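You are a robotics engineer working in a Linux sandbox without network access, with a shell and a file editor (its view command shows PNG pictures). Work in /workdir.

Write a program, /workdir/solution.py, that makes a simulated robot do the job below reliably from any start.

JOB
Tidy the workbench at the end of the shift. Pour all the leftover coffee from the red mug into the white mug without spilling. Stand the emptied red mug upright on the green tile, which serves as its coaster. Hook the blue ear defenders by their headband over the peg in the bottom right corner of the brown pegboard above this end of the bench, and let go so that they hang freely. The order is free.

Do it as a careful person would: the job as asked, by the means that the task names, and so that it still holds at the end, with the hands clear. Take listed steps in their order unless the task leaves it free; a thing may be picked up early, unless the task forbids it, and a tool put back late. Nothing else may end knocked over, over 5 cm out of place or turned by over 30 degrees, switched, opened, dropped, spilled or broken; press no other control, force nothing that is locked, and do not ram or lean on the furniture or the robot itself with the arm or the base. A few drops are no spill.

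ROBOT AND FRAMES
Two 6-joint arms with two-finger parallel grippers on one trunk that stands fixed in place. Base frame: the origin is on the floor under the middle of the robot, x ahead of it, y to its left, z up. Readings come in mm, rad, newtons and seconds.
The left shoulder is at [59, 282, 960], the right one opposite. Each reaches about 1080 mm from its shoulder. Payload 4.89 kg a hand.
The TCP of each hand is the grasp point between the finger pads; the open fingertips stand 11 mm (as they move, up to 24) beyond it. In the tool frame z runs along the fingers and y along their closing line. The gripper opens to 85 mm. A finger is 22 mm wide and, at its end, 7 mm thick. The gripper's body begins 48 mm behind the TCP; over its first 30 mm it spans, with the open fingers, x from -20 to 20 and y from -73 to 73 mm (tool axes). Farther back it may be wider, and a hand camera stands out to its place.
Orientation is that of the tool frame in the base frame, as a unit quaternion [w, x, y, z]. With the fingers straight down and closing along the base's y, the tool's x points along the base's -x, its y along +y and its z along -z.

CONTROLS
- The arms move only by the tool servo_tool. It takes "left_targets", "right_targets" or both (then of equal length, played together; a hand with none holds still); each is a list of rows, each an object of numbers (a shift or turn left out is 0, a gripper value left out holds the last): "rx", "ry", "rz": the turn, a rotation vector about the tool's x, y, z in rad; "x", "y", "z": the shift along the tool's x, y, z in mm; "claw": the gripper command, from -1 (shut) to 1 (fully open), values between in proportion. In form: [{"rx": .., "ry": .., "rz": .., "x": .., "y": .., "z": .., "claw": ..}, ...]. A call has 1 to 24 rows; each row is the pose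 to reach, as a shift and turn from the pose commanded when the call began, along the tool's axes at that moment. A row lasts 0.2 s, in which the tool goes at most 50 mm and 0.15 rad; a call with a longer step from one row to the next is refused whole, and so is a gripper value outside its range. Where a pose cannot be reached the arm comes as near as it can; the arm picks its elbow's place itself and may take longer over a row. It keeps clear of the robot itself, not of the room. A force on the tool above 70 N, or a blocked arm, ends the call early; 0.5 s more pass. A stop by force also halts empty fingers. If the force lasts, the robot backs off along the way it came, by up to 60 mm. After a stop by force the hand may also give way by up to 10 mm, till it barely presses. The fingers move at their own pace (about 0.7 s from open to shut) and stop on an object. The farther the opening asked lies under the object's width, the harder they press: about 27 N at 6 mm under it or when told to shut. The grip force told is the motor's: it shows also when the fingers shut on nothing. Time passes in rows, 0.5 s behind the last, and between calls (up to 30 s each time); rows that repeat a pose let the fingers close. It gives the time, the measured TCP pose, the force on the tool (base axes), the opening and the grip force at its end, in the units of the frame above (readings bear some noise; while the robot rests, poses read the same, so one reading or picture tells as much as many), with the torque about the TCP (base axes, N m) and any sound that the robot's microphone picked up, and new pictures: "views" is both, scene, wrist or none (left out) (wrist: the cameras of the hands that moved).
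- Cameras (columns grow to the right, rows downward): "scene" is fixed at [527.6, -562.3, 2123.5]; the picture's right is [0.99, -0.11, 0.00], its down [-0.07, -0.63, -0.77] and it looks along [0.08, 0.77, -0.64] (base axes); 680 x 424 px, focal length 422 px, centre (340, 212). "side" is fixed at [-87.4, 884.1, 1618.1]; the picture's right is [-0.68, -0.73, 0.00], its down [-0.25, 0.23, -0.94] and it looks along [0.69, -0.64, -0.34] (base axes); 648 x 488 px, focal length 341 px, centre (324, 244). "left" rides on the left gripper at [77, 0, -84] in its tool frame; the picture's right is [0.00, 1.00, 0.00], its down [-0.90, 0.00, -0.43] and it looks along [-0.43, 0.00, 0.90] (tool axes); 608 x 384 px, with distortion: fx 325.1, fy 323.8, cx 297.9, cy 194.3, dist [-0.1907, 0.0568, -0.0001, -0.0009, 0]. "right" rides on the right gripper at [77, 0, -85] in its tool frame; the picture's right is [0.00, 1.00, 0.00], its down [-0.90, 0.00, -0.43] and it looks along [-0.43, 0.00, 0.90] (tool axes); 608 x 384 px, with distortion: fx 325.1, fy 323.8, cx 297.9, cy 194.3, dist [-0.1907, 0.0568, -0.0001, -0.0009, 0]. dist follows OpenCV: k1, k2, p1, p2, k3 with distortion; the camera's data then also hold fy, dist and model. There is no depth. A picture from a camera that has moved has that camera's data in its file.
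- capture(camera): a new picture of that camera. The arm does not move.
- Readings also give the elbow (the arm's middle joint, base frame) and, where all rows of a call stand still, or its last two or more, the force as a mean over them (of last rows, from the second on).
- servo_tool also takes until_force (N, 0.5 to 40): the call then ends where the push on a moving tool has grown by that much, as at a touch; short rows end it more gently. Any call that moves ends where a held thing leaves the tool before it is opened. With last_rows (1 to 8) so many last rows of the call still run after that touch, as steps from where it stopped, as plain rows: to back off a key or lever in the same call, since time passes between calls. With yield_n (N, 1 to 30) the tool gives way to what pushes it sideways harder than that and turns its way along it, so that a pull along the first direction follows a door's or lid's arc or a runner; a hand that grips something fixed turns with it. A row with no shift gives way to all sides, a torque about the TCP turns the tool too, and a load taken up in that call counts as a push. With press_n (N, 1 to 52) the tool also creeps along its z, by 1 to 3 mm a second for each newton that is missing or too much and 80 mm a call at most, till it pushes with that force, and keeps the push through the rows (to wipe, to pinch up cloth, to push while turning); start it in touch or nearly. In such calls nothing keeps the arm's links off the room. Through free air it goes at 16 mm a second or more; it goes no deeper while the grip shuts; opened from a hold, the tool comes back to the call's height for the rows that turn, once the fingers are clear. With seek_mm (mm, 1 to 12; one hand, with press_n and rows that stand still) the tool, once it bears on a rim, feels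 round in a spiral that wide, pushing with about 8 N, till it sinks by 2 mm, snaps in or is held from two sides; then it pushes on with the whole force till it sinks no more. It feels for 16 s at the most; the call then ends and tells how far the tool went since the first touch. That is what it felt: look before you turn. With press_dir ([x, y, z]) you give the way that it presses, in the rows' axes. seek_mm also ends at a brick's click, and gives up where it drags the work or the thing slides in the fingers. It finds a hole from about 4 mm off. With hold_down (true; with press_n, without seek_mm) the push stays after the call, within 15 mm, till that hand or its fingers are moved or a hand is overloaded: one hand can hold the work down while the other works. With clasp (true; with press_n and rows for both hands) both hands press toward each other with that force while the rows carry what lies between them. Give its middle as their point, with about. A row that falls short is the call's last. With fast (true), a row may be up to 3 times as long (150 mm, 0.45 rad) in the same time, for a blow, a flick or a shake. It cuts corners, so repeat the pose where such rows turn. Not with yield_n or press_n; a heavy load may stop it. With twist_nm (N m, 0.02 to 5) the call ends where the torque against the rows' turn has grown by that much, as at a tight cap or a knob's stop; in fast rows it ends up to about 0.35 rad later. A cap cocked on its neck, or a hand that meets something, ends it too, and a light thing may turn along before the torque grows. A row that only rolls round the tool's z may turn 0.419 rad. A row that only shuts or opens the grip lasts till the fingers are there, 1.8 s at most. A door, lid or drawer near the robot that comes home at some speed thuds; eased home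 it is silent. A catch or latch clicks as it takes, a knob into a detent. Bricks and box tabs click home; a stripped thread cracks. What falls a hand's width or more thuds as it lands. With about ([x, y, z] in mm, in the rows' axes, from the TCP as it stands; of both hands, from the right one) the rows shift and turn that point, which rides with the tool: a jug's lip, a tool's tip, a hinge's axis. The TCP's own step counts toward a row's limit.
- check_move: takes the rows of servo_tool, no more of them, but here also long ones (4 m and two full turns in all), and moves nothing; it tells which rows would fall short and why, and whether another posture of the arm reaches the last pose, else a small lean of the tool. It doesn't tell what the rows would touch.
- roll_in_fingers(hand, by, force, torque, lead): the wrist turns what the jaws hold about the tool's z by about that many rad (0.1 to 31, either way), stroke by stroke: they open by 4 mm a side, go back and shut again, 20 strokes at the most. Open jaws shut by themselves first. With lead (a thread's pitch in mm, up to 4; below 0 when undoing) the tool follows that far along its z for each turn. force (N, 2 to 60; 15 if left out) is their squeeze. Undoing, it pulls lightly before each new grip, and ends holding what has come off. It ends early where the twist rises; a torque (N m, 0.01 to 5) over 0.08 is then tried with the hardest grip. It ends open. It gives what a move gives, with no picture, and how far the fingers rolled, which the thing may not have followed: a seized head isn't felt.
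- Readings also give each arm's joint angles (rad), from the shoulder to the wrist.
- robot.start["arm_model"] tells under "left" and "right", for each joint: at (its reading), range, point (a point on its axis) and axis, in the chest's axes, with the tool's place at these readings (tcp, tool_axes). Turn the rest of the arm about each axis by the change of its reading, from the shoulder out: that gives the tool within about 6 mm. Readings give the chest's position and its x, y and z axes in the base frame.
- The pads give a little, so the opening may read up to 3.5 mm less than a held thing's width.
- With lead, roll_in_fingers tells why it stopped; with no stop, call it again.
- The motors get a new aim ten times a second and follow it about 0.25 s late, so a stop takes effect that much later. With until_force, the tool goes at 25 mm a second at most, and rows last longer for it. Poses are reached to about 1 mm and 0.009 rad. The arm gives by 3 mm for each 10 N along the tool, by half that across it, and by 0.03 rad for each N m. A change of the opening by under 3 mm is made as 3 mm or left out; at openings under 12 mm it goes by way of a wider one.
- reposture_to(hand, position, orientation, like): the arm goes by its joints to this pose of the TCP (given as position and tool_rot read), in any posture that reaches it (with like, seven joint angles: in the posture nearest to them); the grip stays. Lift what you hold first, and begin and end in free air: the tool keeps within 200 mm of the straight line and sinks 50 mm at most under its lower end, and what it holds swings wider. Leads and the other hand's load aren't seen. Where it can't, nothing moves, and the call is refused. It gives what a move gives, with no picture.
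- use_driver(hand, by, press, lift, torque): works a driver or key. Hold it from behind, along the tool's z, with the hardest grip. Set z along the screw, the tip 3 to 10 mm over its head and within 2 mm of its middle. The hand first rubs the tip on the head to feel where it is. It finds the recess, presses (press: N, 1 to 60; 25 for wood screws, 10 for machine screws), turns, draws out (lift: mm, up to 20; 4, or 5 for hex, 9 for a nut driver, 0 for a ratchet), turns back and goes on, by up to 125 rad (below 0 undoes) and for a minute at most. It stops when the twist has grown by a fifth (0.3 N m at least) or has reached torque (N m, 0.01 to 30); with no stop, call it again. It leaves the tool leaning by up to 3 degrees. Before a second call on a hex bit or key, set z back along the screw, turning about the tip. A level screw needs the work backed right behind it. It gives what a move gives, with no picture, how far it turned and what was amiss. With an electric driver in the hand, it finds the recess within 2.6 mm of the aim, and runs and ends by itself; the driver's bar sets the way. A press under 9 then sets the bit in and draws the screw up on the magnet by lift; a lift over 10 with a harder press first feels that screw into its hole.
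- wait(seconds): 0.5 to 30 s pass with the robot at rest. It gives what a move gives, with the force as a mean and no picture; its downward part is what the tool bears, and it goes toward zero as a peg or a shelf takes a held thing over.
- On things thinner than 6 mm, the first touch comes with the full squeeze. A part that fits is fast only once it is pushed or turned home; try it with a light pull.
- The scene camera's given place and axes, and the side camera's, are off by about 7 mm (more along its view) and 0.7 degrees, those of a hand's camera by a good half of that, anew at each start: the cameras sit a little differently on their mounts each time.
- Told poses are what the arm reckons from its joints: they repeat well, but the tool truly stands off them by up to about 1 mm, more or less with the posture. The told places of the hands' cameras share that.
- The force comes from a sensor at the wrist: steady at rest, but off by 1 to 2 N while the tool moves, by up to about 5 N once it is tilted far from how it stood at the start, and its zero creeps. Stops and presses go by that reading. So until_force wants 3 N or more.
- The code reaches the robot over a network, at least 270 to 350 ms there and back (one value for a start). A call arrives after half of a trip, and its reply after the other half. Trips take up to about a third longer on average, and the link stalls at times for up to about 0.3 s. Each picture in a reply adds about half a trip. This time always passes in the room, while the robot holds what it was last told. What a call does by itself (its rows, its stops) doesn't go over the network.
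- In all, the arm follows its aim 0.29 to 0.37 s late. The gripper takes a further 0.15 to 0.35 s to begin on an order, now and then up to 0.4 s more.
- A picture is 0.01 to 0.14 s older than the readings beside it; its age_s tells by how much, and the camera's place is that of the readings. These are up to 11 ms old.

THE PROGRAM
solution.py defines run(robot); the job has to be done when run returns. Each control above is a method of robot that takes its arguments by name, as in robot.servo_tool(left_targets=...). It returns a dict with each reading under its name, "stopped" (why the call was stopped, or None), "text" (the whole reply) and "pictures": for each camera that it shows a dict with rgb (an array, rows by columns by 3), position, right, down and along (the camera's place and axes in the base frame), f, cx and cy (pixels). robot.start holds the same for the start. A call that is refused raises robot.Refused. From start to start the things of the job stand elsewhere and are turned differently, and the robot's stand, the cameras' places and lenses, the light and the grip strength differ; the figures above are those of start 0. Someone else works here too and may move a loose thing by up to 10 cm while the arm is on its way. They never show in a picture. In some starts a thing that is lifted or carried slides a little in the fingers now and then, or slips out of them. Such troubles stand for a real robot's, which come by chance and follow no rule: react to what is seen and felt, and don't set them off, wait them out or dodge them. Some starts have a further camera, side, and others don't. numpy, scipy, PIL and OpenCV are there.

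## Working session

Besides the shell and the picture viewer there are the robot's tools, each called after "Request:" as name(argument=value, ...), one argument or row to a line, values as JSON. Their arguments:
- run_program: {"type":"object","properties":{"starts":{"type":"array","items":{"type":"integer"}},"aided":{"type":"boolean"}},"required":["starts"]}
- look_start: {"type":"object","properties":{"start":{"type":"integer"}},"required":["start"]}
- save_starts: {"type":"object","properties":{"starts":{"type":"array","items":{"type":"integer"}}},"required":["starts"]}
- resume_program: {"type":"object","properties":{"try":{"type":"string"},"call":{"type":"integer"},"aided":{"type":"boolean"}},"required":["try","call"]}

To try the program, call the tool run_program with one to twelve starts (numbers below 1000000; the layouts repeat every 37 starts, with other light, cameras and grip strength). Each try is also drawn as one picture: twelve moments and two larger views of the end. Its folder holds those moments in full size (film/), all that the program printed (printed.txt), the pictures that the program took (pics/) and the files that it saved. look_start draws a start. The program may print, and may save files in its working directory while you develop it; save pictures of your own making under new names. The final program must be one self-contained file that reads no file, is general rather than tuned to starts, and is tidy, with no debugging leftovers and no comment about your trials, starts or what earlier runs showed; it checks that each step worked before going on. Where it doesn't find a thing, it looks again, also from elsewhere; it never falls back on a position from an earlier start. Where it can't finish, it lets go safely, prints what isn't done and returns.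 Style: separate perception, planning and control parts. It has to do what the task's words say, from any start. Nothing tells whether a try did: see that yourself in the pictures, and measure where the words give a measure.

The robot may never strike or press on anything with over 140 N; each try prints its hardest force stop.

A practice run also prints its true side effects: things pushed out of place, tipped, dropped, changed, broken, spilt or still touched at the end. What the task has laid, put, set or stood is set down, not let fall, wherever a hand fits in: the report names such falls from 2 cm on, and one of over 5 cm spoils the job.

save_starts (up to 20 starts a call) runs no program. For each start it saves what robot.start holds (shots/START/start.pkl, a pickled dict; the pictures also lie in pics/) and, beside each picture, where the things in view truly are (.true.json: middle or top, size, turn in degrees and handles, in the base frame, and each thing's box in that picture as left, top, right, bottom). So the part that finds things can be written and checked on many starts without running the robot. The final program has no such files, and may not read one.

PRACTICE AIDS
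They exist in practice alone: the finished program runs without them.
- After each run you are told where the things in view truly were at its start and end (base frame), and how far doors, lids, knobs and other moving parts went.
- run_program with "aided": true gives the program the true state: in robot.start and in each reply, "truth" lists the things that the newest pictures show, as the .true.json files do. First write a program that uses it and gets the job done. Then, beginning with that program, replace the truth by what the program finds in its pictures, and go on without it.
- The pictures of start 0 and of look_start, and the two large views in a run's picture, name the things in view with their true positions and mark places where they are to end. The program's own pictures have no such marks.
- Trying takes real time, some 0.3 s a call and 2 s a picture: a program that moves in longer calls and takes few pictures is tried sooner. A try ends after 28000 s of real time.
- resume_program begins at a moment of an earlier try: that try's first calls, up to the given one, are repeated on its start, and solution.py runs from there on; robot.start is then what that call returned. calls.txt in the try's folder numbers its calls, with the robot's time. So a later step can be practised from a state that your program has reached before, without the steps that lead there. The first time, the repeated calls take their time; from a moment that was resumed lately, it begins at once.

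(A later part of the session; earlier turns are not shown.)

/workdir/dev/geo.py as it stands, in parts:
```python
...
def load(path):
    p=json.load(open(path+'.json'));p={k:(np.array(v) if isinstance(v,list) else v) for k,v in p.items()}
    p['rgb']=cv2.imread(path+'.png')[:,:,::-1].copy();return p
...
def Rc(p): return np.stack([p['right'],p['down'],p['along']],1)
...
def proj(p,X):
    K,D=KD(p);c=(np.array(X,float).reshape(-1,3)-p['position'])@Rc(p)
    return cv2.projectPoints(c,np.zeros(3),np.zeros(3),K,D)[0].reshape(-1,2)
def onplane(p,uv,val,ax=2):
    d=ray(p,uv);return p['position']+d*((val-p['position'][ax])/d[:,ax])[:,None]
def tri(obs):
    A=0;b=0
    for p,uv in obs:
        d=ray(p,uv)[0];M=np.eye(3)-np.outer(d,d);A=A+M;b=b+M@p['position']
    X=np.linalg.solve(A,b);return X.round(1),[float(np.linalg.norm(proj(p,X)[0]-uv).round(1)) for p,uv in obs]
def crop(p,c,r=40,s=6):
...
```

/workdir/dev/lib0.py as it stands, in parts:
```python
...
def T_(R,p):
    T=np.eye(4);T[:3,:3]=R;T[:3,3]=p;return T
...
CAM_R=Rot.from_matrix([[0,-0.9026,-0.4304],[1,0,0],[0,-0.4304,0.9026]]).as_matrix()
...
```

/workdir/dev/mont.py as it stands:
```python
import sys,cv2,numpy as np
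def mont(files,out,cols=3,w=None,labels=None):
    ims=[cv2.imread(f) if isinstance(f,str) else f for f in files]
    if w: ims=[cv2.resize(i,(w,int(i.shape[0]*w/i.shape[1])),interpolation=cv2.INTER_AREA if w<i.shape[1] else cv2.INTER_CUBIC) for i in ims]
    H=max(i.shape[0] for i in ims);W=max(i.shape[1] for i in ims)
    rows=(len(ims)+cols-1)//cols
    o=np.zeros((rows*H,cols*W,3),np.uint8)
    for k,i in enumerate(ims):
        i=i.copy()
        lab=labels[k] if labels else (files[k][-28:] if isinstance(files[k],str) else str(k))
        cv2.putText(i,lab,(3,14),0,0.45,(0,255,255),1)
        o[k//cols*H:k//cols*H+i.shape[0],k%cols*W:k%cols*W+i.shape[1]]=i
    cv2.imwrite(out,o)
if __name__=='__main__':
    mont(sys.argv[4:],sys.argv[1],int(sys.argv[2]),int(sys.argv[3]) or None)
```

Request:
run_program(
  starts=[0,1],
  aided=true,
)

```text
start 0: the program ran to its end; ended at 91 s after 47 calls; force stops 0; side effects: none; picture: runs/008_start0/film.png
truly, at the start (base frame, mm): mug middle [601.0, 136.0, 907.0], turned -105.0 degrees; mug middle [758.0, 300.0, 907.0], turned 0.0 degrees; subway tile middle [881.0, 111.0, 864.0], turned 106.0 degrees; ear defenders middle [412.0, 444.0, 901.0], turned 164.0 degrees; bottom right south pegboard hook top [995.0, 382.0, 1602.0], turned -90.0 degrees; dust mask middle [691.0, -413.0, 1228.0], turned -94.0 degrees; safety goggles middle [884.0, -447.0, 1233.0], turned -84.0 degrees; dust mask middle [737.0, -189.0, 862.0], turned -80.0 degrees
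truly, at the end (base frame, mm): mug middle [601.0, 136.0, 907.0], turned -105.0 degrees; mug middle [758.0, 300.0, 907.0], turned 0.0 degrees; subway tile middle [881.0, 111.0, 864.0], turned 106.0 degrees; ear defenders middle [420.0, 350.0, 901.0], turned 161.0 degrees; bottom right south pegboard hook top [995.0, 382.0, 1602.0], turned -90.0 degrees; dust mask middle [691.0, -413.0, 1228.0], turned -94.0 degrees; edge iron cord middle [752.0, 635.0, 872.0]; safety goggles middle [884.0, -447.0, 1233.0], turned -84.0 degrees; dust mask middle [737.0, -189.0, 862.0], turned -80.0 degrees
case 16 0 10
down 10.8 [458.4, 475.6, 916.2] F [0.0, -0.5, -0.1] M [0.07, 0.0, 0.01] w 62.4 0.0 q [-0.487, -0.099, 2.281, 2.178, 1.559, -2.339] None
  short [ 0.2  0.1 -0.6]
   in 10.8 c [-131.   -2.   17.] h [-221.   -7.   41.] ang 15.6 62.4 [0.0, -0.5, -0.1]
   shut 13.3 c [-131.   -2.   17.] h [-221.   -7.   42.] ang 15.6 0.0 [-0.1, -0.1, -0.3]
   lift 16.0 c [-131.   -2.   57.] h [-220.   -7.   82.] ang 15.6 0.0 [0.0, 0.1, -0.5]
   high 20.2 c [-129.   -4.  217.] h [-218.   -9.  241.] ang 15.6 0.0 [-0.3, 0.1, -0.5]
   slow 23.9 c [-139. -179.  177.] h [-222. -219.  188.] ang 7.5 0.0 [-0.3, 0.4, -0.3]
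   slow 27.6 c [ -36. -319.  102.] h [-100. -386.  100.] ang -1.5 0.0 [0.0, 1.1, 0.4]
   slow 31.3 c [ 119. -367.    8.] h [  78. -449.   -5.] ang -17.4 0.0 [-0.2, 1.5, 1.1]
   slow 35.0 c [ 268. -318.  -94.] h [ 251. -407. -116.] ang -51.4 0.0 [0.4, 2.2, 1.8]
   slow 38.8 c [ 361. -204. -191.] h [ 366. -293. -218.] ang -100.6 0.0 [0.0, 2.6, 2.1]
   slow 42.3 c [ 379.  -65. -272.] h [ 404. -150. -301.] ang -132.0 0.0 [0.4, 3.4, 3.8]
   slowback 46.0 c [ 359. -203. -193.] h [ 364. -292. -220.] ang -100.5 0.0 [0.3, 2.9, 2.6]
   slowback 49.7 c [ 270. -317.  -93.] h [ 253. -406. -114.] ang -52.2 0.0 [0.2, 2.1, 1.6]
   slowback 53.5 c [ 121. -366.    6.] h [  80. -449.   -7.] ang -17.9 0.0 [0.4, 1.9, 1.1]
   slowback 57.2 c [ -37. -320.  102.] h [-102. -386.  100.] ang -1.5 0.0 [0.2, 1.5, 0.5]
   slowback 60.9 c [-139. -179.  177.] h [-222. -218.  188.] ang 7.7 0.0 [0.2, 0.6, -0.1]
   slowback 64.6 c [-130.   -4.  217.] h [-220.   -8.  242.] ang 15.3 0.0 [0.6, 0.4, -0.2]
   fast 72.1 c [ 378.  -68. -273.] h [ 403. -153. -302.] ang -131.6 0.0 [-0.3, 3.4, 3.3]
   fastback 79.6 c [-130.   -4.  216.] h [-219.   -9.  240.] ang 15.3 0.0 [-0.3, 0.1, -0.1]
   back 82.5 c [-131.   -2.   51.] h [-220.   -6.   76.] ang 15.4 0.0 [0.0, -0.1, 0.2]
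{'name': 'ear defenders', 'centre': [420.0, 350.0, 901.0], 'size': [126.0, 191.0, 82.0], 'yaw': 161.0, 'tilt': 0, 'foot_top_z': [860.0, 942.0], 'handles': [[391.0, 265.0, 877.0]]}

start 1: the program ran to its end; ended at 84 s after 45 calls; force stops 0; side effects: none; picture: runs/008_start1/film.png
truly, at the start (base frame, mm): mug middle [522.0, 50.0, 907.0], turned -155.0 degrees; mug middle [690.0, 313.0, 907.0], turned -95.0 degrees; subway tile middle [790.0, 84.0, 864.0], turned 66.0 degrees; ear defenders middle [473.0, 410.0, 901.0], turned 175.0 degrees; bottom right south pegboard hook top [995.0, 332.0, 1602.0], turned -90.0 degrees; dust mask middle [691.0, -463.0, 1228.0], turned -94.0 degrees; safety goggles middle [884.0, -497.0, 1233.0], turned -84.0 degrees; dust mask middle [737.0, -239.0, 862.0], turned -80.0 degrees
truly, at the end (base frame, mm): mug middle [522.0, 50.0, 907.0], turned -155.0 degrees; mug middle [690.0, 313.0, 907.0], turned -95.0 degrees; subway tile middle [790.0, 84.0, 864.0], turned 66.0 degrees; ear defenders middle [472.0, 414.0, 901.0], turned 174.0 degrees; bottom right south pegboard hook top [995.0, 332.0, 1602.0], turned -90.0 degrees; dust mask middle [691.0, -463.0, 1228.0], turned -94.0 degrees; edge iron cord middle [752.0, 585.0, 872.0]; safety goggles middle [884.0, -497.0, 1233.0], turned -84.0 degrees; edge banding roll middle [853.0, 250.0, 871.0], turned -90.0 degrees; edge banding iron middle [762.0, 780.0, 931.0], turned 0.0 degrees; dust mask middle [737.0, -239.0, 862.0], turned -80.0 degrees; iron rest middle [765.0, 780.0, 866.0], turned 0.0 degrees
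truly, parts that move: edge iron switch slides from 0 (shut) to 12 (open) mm: 0 at the start, 0 to 0 on the way, 0 at the end
case 16 0 10
down 10.2 [512.0, 449.8, 916.8] F [0.5, -0.3, 1.4] M [0.05, 0.1, 0.01] w 62.5 0.0 q [-0.37, 0.031, 2.152, 2.175, 1.562, -2.032] None
  short [0.3 0.6 0. ]
   in 10.2 c [-43. -35.  16.] h [-132.  -35.   41.] ang 15.6 62.5 [0.5, -0.3, 1.4]
   shut 12.8 c [-43. -37.  17.] h [-132.  -37.   41.] ang 15.5 50.8 [-0.2, -0.2, 3.8]
   lift 15.4 c [-43. -37.  17.] h [-132.  -37.   42.] ang 15.5 50.8 [0.3, 0.2, -2.5]
   high 19.3 c [-43. -37.  17.] h [-132.  -37.   42.] ang 15.5 50.8 [0.1, 0.0, -2.8]
   slow 23.1 c [-44. -37.  16.] h [-133.  -37.   42.] ang 15.9 50.8 [-0.1, 0.2, -2.1]
   slow 26.7 c [-43. -37.  17.] h [-133.  -37.   42.] ang 15.7 50.8 [-0.2, -0.3, -1.8]
   slow 30.1 c [-43. -37.  16.] h [-133.  -38.   41.] ang 15.5 50.8 [0.2, -0.2, -1.9]
   slow 33.5 c [-43. -37.  16.] h [-132.  -37.   41.] ang 15.6 50.8 [-0.4, -0.4, -1.9]
   slow 37.0 c [-43. -37.  17.] h [-132.  -37.   42.] ang 15.7 50.8 [0.5, 0.0, -1.5]
   slow 40.3 c [-41. -37.  17.] h [-130.  -37.   42.] ang 15.5 50.8 [0.4, 0.0, -1.4]
   slowback 43.5 c [-41. -38.  17.] h [-130.  -38.   43.] ang 16.0 50.8 [0.5, -0.4, -1.0]
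   slowback 47.0 c [-40. -38.  17.] h [-130.  -38.   42.] ang 15.7 50.8 [0.4, -0.2, -1.5]
   slowback 50.4 c [-40. -38.  18.] h [-130.  -38.   43.] ang 15.6 50.8 [0.3, 0.0, -1.3]
   slowback 53.9 c [-40. -38.  17.] h [-130.  -38.   43.] ang 15.7 50.8 [0.6, 0.1, -1.8]
   slowback 57.6 c [-40. -38.  17.] h [-130.  -37.   42.] ang 15.7 50.8 [0.6, 0.1, -1.9]
   slowback 61.3 c [-40. -38.  17.] h [-129.  -38.   42.] ang 15.6 50.8 [0.0, -0.2, -2.7]
   fast 67.6 c [-40. -37.  17.] h [-130.  -38.   42.] ang 15.3 50.8 [1.1, -0.4, -1.6]
   fastback 73.8 c [-39. -37.  22.] h [-128.  -37.   50.] ang 17.0 50.8 [0.6, -0.1, -2.5]
   back 76.5 c [-40. -38.  22.] h [-128.  -38.   50.] ang 17.3 50.8 [0.2, -0.1, -1.8]
STOP stopped in row 12 (left hand): the force on the tool changed by as much as was asked; the commanded pose now lies on the row's line, as far along as the tool got
{'name': 'ear defenders', 'centre': [472.0, 414.0, 901.0], 'size': [126.0, 191.0, 82.0], 'yaw': 174.0, 'tilt': 0, 'foot_top_z': [860.0, 942.0], 'handles': [[463.0, 325.0, 877.0]]}
```

```bash
cd /workdir; python3 - <<'E'
import sys;sys.path.insert(0,'dev')
from geo import *
P=pickle.load(open('runs/004_start0/views.pkl','rb'))
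for p,T in P[:8]:
    M=np.linalg.inv(T)@T_(Rc(p),p['position']);print(M[:3,3].round(2),(Rot.from_matrix(CAM_R.T@M[:3,:3]).as_rotvec()*1000).round(1))
for i in range(8):
    s=pickle.load(open(f'shots/{i}/start.pkl','rb'))
    for side in('left','right'):
        w,x,y,z=s[side+'_tool_rot'];T=T_(Rot.from_quat([x,y,z,w]).as_matrix(),s[side+'_position']);p=s['pictures'][side]
        M=np.linalg.inv(T)@T_(Rc(p),p['position']);print(i,side,M[:3,3].round(2),(Rot.from_matrix(CAM_R.T@M[:3,:3]).as_rotvec()*1000).round(1),p['cx'],p['cy'],p['dist'][:2])
ims=[]
for k in (11,0):
    p,T=P[k]
    pts=[(x,s*y,z) for s in(1,-1) for x in(11,-11) for y in(42.5,49.5) for z in(11,-26)]
    uv=proj(p,(np.c_[pts,np.ones(len(pts))]@T.T)[:,:3])
    for c in((150,305),(445,305)):
        o=crop(p,c,60,4);o=np.clip(o*1.6,0,255).astype(np.uint8)
        for u in uv: cv2.circle(o,(int(4*(u[0]-c[0]+60)),int(4*(u[1]-c[1]+60))),2,(0,0,255),-1)
        ims.append(o)
mont(ims,'/tmp/a.png',4)
R=lambda n:load(f'runs/005_start0/pics/{n:03d}_right')
print('rack corner',tri([(R(24),(497,234)),(load('runs/004_start0/pics/027_left'),(180,169))]),onplane(R(24),[(497,234)],1200))
E
```

```text
[ 76.5    0.2  -84.77] [ 0.9 -0.1 -1.4]
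[ 76.85  -0.38 -85.  ] [ 1.9  0.6 -1.2]
[ 7.683e+01 -3.000e-02 -8.496e+01] [ 1.2  0.5 -1.4]
[ 77.28   0.29 -84.93] [-0.3 -0.  -1.2]
[ 76.71  -0.34 -85.16] [ 0.8  1.8 -2.8]
[ 76.65  -0.17 -84.69] [-0.9 -0.5 -0.3]
[ 76.72  -0.34 -84.79] [1.1 1.8 0.1]
[ 7.649e+01  3.000e-02 -8.482e+01] [ 1.9  0.9 -1.4]
0 left [ 7.66e+01  5.00e-02 -8.48e+01] [ 0.1 -0.3 -0. ] 297.9 194.3 [-0.1907  0.0568]
0 right [ 77.1  -0.4 -83.6] [ 0.   0.5 -1.4] 297.9 194.3 [-0.1907  0.0568]
1 left [ 76.8   0.  -84.8] [ 1.3 -0.3 -0.5] 297.9 194.3 [-0.1907  0.0568]
1 right [ 76.9   0.7 -83.8] [ 1.7 -0.1  0.2] 297.9 194.3 [-0.1907  0.0568]
2 left [ 77.2  -0.1 -84.9] [ 2.4 -0.4  0.4] 297.9 194.3 [-0.1907  0.0568]
2 right [ 76.53   0.5  -83.35] [ 3.3 -0.4 -0.1] 297.9 194.3 [-0.1907  0.0568]
3 left [ 76.63   0.1  -84.85] [ 1.1  0.9 -0.5] 297.9 194.3 [-0.1907  0.0568]
3 right [ 76.63  -0.5  -83.95] [0.9 1.4 0.3] 297.9 194.3 [-0.1907  0.0568]
4 left [ 76.1  -0.2 -83.4] [ 1.8  0.5 -0.1] 297.9 194.3 [-0.1907  0.0568]
4 right [ 77.93   0.   -83.66] [ 2.4  0.9 -0.1] 297.9 194.3 [-0.1907  0.0568]
5 left [ 77.07  -0.2  -84.55] [ 0.4 -0.2  0.7] 297.9 194.3 [-0.1907  0.0568]
5 right [ 76.63  -0.5  -83.75] [ 1.9 -0.5  1.7] 297.9 194.3 [-0.1907  0.0568]
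6 left [ 76.5  -0.1 -84.8] [-0.4  1.8  0.6] 297.9 194.3 [-0.1907  0.0568]
6 right [ 77.2  -0.3 -83.4] [-0.9  1.4 -0. ] 297.9 194.3 [-0.1907  0.0568]
7 left [ 7.67e+01  7.00e-02 -8.47e+01] [-1.2 -2.2 -0.3] 297.9 194.3 [-0.1907  0.0568]
7 right [ 76.7   0.5 -84.2] [-1.1 -1.8 -0.5] 297.9 194.3 [-0.1907  0.0568]
rack corner (array([ 614.1,  -69.3, 1195.5]), [3.9, 3.7]) [[ 606.33555372  -75.66441848 1200.        ]]
```

View /tmp/a.png

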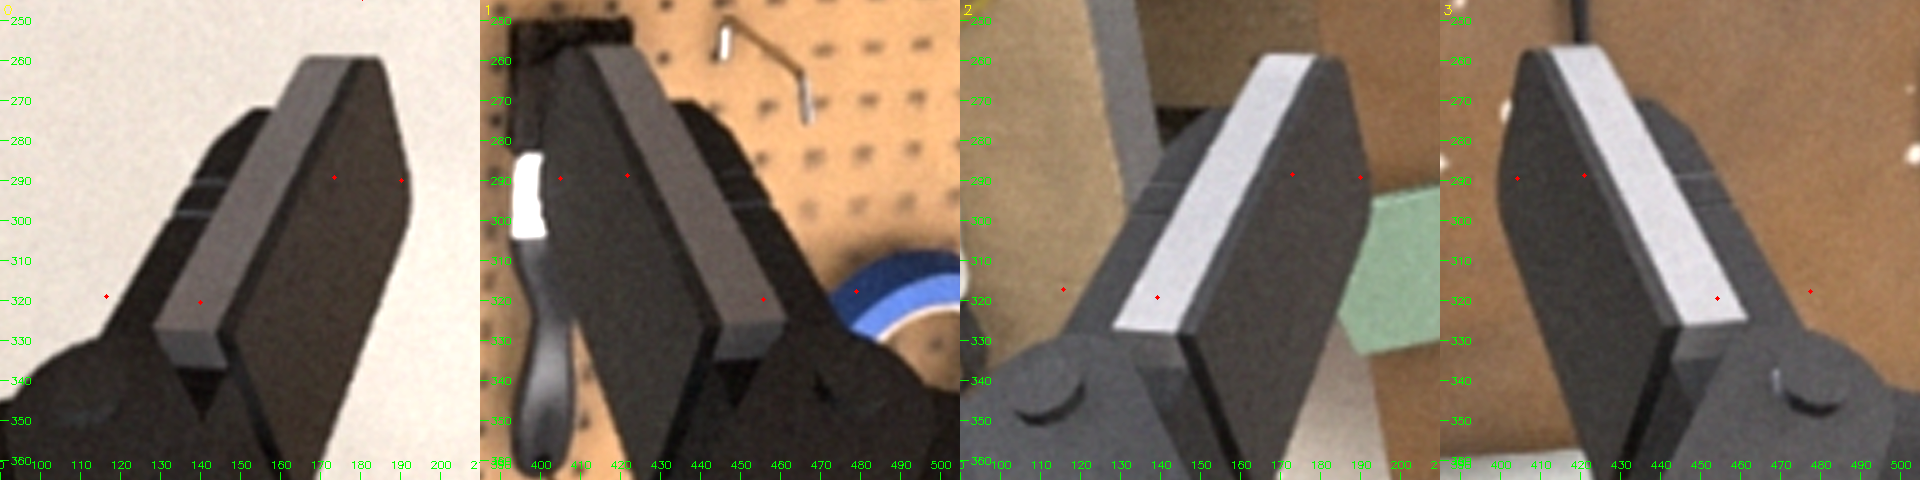

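```bash
cd /workdir; ls -la . dev runs; cat dev/lib0.py; cat dev/geo.py; cat dev/mont.py
```

```text
.:
total 36
drwxr-xr-x  7 agent agent 4096 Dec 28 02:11 .
drwxr-xr-x 22 root  root  4096 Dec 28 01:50 ..
drwxr-xr-x  2 agent agent 4096 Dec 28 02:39 dev
drwxr-xr-x  2 agent agent 4096 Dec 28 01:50 pics
drwxr-xr-x  9 agent agent 4096 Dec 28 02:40 runs
drwxr-xr-x 39 agent agent 4096 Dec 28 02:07 shots
-rw-r--r--  1 agent agent 6627 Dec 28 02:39 solution.py
drwxr-xr-x  3 agent agent 4096 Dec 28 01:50 start0

dev:
total 52
drwxr-xr-x 2 agent agent 4096 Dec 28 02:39 .
drwxr-xr-x 7 agent agent 4096 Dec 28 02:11 ..
-rw-r--r-- 1 agent agent  479 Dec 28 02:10 chk.py
-rw-r--r-- 1 agent agent 1163 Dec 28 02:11 e1.py
-rw-r--r-- 1 agent agent 1998 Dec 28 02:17 e2.py
-rw-r--r-- 1 agent agent 2269 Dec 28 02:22 e3.py
-rw-r--r-- 1 agent agent 1858 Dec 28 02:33 e4.py
-rw-r--r-- 1 agent agent 2034 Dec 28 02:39 e5.py
-rw-r--r-- 1 agent agent 1980 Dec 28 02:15 geo.py
-rw-r--r-- 1 agent agent 4593 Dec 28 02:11 lib0.py
-rw-r--r-- 1 agent agent  822 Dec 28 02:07 mont.py
-rw-r--r-- 1 agent agent  830 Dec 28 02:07 tab.py

runs:
total 36
drwxr-xr-x 9 agent agent 4096 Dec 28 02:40 .
drwxr-xr-x 7 agent agent 4096 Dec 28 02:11 ..
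drwxr-xr-x 4 agent agent 4096 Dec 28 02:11 003_start0
drwxr-xr-x 4 agent agent 4096 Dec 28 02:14 004_start0
drwxr-xr-x 4 agent agent 4096 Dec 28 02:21 005_start0
drwxr-xr-x 4 agent agent 4096 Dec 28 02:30 006_start0
drwxr-xr-x 4 agent agent 4096 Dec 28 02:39 007_start0
drwxr-xr-x 4 agent agent 4096 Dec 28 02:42 008_start0
drwxr-xr-x 4 agent agent 4096 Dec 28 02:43 008_start1
import numpy as np, cv2, pickle
from scipy.spatial.transform import Rotation as Rot
def unit(v):
    v=np.asarray(v,float); return v/np.linalg.norm(v,axis=-1,keepdims=True)
def T_(R,p):
    T=np.eye(4);T[:3,:3]=R;T[:3,3]=p;return T
def rotv(v): return Rot.from_rotvec(v).as_matrix()
UP=np.array([0,0,1.])
CAM_R=Rot.from_matrix([[0,-0.9026,-0.4304],[1,0,0],[0,-0.4304,0.9026]]).as_matrix()
CAM_T=T_(CAM_R,[77,0,-84])
class Kin:
    def __init__(s,side):
        s.s=1. if side=='left' else -1.
        s.B=np.array([60,420*s.s,960.])
    def frames(s,q):
        q=np.atleast_2d(q);k=s.s
        a=-k*q[:,0]; Z=np.zeros_like(a)
        f=np.stack([np.cos(a),np.sin(a),Z],1); m=-k*np.stack([-np.sin(a),np.cos(a),Z],1)
        up=lambda t: np.sin(t)[:,None]*f+np.cos(t)[:,None]*UP
        th=q[:,1]+q[:,2]-q[:,3]
        u=up(th+np.pi/2); d=-up(th)
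        z=np.cos(q[:,4:5])*m+np.sin(q[:,4:5])*d
        x0=-u;y0=np.cross(z,x0); b=-k*q[:,5:6]
        x=np.cos(b)*x0+np.sin(b)*y0
        E=s.B+425*up(q[:,1]); W1=E+392*up(q[:,1]+q[:,2]); W=W1+134*m+100*u
        T=np.tile(np.eye(4),(len(q),1,1));T[:,:3,0]=x;T[:,:3,1]=np.cross(z,x);T[:,:3,2]=z;T[:,:3,3]=W+242*z
        return T,E,W1,W,m,u
    def fk(s,q): return s.frames(q)[0][0]
    def ik(s,T,flip=1):
        T=np.asarray(T).reshape(-1,4,4);k=s.s
        z=T[:,:3,2];W=T[:,:3,3]-242*z-s.B
        r=np.hypot(W[:,0],W[:,1]); ok=r>140
        a=np.arctan2(W[:,1],W[:,0])+k*np.arcsin(np.clip(134/r,-1,1));Z=np.zeros_like(a)
        f=np.stack([np.cos(a),np.sin(a),Z],1); m=-k*np.stack([-np.sin(a),np.cos(a),Z],1)
        q6=flip*np.arccos(np.clip((m*z).sum(1),-1,1))
        th=np.arctan2(-flip*(z*f).sum(1),-flip*z[:,2])
        u=np.cos(th)[:,None]*f-np.sin(th)[:,None]*UP
        P=W-100*u; h=(P*f).sum(1);v=P[:,2]
        c=(h*h+v*v-425**2-392**2)/(2*425*392); ok&=abs(c)<1
        q4=np.arccos(np.clip(c,-1,1)); q2=np.arctan2(h,v)-np.arctan2(392*np.sin(q4),425+392*np.cos(q4))
        q5=(q2+q4-th+1.3)%(2*np.pi)-1.3
        x=T[:,:3,0]; b=np.arctan2((x*np.cross(z,-u)).sum(1),-(x*u).sum(1))
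        q=np.stack([-k*a,q2,q4,q5,q6,-k*b],1)
        ok&=(q>LO).all(1)&(q<HI).all(1)
        return q,ok
LO=np.array([-2.96,-1.65,0.035,-1.15,-2.96,-3.05]);HI=np.array([2.96,1.95,2.86,4.76,2.96,3.05])
def look(eye,at,down):
    al=unit(np.array(at,float)-eye); r=unit(np.cross(down,al)); d=np.cross(al,r)
    return T_(np.stack([r,d,al],1),eye)@np.linalg.inv(CAM_T)
class Arm:
    def __init__(s,robot,side):
        s.r=robot;s.side=side;s.st=robot.start;s.kin=Kin(side);s.n=0
    @property
    def T(s):
        w,x,y,z=s.st[s.side+'_tool_rot'];return T_(Rot.from_quat([x,y,z,w]).as_matrix(),s.st[s.side+'_position'])
    @property
    def q(s): return np.delete(np.array(s.st[s.side+'_joint angles']),2)
    def rows(s,Ts,claw=None):
        I=np.linalg.inv(s.T);o=[]
        for T in Ts:
            D=I@T;v=Rot.from_matrix(D[:3,:3]).as_rotvec()
            d=dict(zip(('x','y','z','rx','ry','rz'),map(float,[*D[:3,3],*v])))
            if claw is not None:d['claw']=claw
            o.append(d)
        return o
    def play(s,Ts,claw=None,**k):
        for i in range(0,len(Ts),24):
            s.st=s.r.servo_tool(**{s.side+'_targets':s.rows(Ts[i:i+24],claw)},**k)
            if s.st['stopped']: print('STOP',s.st['stopped']);return False
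        return True
    def line(s,T,v=40,w=0.12,claw=None,ease=True,**k):
        A=s.T;rv=Rot.from_matrix(A[:3,:3].T@T[:3,:3]).as_rotvec();dp=T[:3,3]-A[:3,3]
        n=max(1,int(np.ceil((1.5 if ease else 1)*max(np.linalg.norm(dp)/v,np.linalg.norm(rv)/w))))
        t=np.arange(1,n+1)/n
        if ease:t=t*t*(3-2*t)
        return s.play([T_(A[:3,:3]@rotv(rv*x),A[:3,3]+dp*x) for x in t],claw,**k)
    def joint(s,T,flip=1):
        q,ok=s.kin.ik(T,flip)
        if not ok[0]: print('no ik',q);return False
        Ts=s.kin.frames(np.linspace(s.q,q[0],400))[0]
        dp=np.linalg.norm(np.diff(Ts[:,:3,3],axis=0),axis=1);dr=Rot.from_matrix(Ts[:-1,:3,:3].transpose(0,2,1)@Ts[1:,:3,:3]).magnitude()
        c=np.r_[0,np.cumsum(np.maximum(dp/38,dr/0.11))];n=int(np.ceil(c[-1]))+1
        return s.play([Ts[min(399,np.searchsorted(c,c[-1]*(i+1)/n))] for i in range(n)]+[T])
    def grip(s,c,n=3):
        s.st=s.r.servo_tool(**{s.side+'_targets':[{'claw':c}]*n})
    def snap(s,cam=None):
        r=s.r.capture(camera=cam or s.side);s.last=r;return r['pictures'][cam or s.side]
    def show(s,t=''):
        g=lambda k:s.st.get(s.side+'_'+k)
        print(t,s.st['time_s'],g('position'),'F',g('contact_force'),'M',g('moment'),'w',g('gripper_width'),g('grip_force'),'q',s.q.tolist(),s.st['stopped'])
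import sys;sys.path.insert(0,'/workdir/dev')
from lib0 import *
import json
from mont import mont
def load(path):
    p=json.load(open(path+'.json'));p={k:(np.array(v) if isinstance(v,list) else v) for k,v in p.items()}
    p['rgb']=cv2.imread(path+'.png')[:,:,::-1].copy();return p
def KD(p): return np.array([[p['f'],0,p['cx']],[0,p.get('fy',p['f']),p['cy']],[0,0,1.]]),np.array(p.get('dist',np.zeros(5)),float)
def Rc(p): return np.stack([p['right'],p['down'],p['along']],1)
def ray(p,uv):
    K,D=KD(p);n=cv2.undistortPointsIter(np.array(uv,float).reshape(-1,1,2),K,D,None,None,(3,30,1e-9)).reshape(-1,2)
    return unit(np.c_[n,np.ones(len(n))]@Rc(p).T)
def proj(p,X):
    K,D=KD(p);c=(np.array(X,float).reshape(-1,3)-p['position'])@Rc(p)
    return cv2.projectPoints(c,np.zeros(3),np.zeros(3),K,D)[0].reshape(-1,2)
def onplane(p,uv,val,ax=2):
    d=ray(p,uv);return p['position']+d*((val-p['position'][ax])/d[:,ax])[:,None]
def tri(obs):
    A=0;b=0
    for p,uv in obs:
        d=ray(p,uv)[0];M=np.eye(3)-np.outer(d,d);A=A+M;b=b+M@p['position']
    X=np.linalg.solve(A,b);return X.round(1),[float(np.linalg.norm(proj(p,X)[0]-uv).round(1)) for p,uv in obs]
def crop(p,c,r=40,s=6):
    im=p['rgb'][:,:,::-1];M=np.array([[s,0,-s*(c[0]-r)],[0,s,-s*(c[1]-r)]],float)
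    o=cv2.warpAffine(np.ascontiguousarray(im),M,(2*r*s,2*r*s),flags=cv2.INTER_CUBIC)
    st=10 if r<=60 else 20
    for k in range(0,700,st):
        x=int(s*(k-c[0]+r));y=int(s*(k-c[1]+r))
        cv2.line(o,(x,o.shape[0]-8),(x,o.shape[0]),(0,255,0));cv2.putText(o,str(k),(x-10,o.shape[0]-12),0,0.35,(0,255,0))
        cv2.line(o,(0,y),(8,y),(0,255,0));cv2.putText(o,str(k),(10,y+4),0,0.35,(0,255,0))
    return o
def ortho(p,o,ex,ey,w,h,s=2):
    j,i=np.meshgrid(np.arange(w*s)/s,np.arange(h*s)/s);X=np.array(o)+j[...,None]*np.array(ex)+i[...,None]*np.array(ey)
    m=proj(p,X).reshape(h*s,w*s,2).astype(np.float32);return cv2.remap(np.ascontiguousarray(p['rgb'][:,:,::-1]),m[...,0],m[...,1],cv2.INTER_CUBIC)
import sys,cv2,numpy as np
def mont(files,out,cols=3,w=None,labels=None):
    ims=[cv2.imread(f) if isinstance(f,str) else f for f in files]
    if w: ims=[cv2.resize(i,(w,int(i.shape[0]*w/i.shape[1])),interpolation=cv2.INTER_AREA if w<i.shape[1] else cv2.INTER_CUBIC) for i in ims]
    H=max(i.shape[0] for i in ims);W=max(i.shape[1] for i in ims)
    rows=(len(ims)+cols-1)//cols
    o=np.zeros((rows*H,cols*W,3),np.uint8)
    for k,i in enumerate(ims):
        i=i.copy()
        lab=labels[k] if labels else (files[k][-28:] if isinstance(files[k],str) else str(k))
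        cv2.putText(i,lab,(3,14),0,0.45,(0,255,255),1)
        o[k//cols*H:k//cols*H+i.shape[0],k%cols*W:k%cols*W+i.shape[1]]=i
    cv2.imwrite(out,o)
if __name__=='__main__':
    mont(sys.argv[4:],sys.argv[1],int(sys.argv[2]),int(sys.argv[3]) or None)
```

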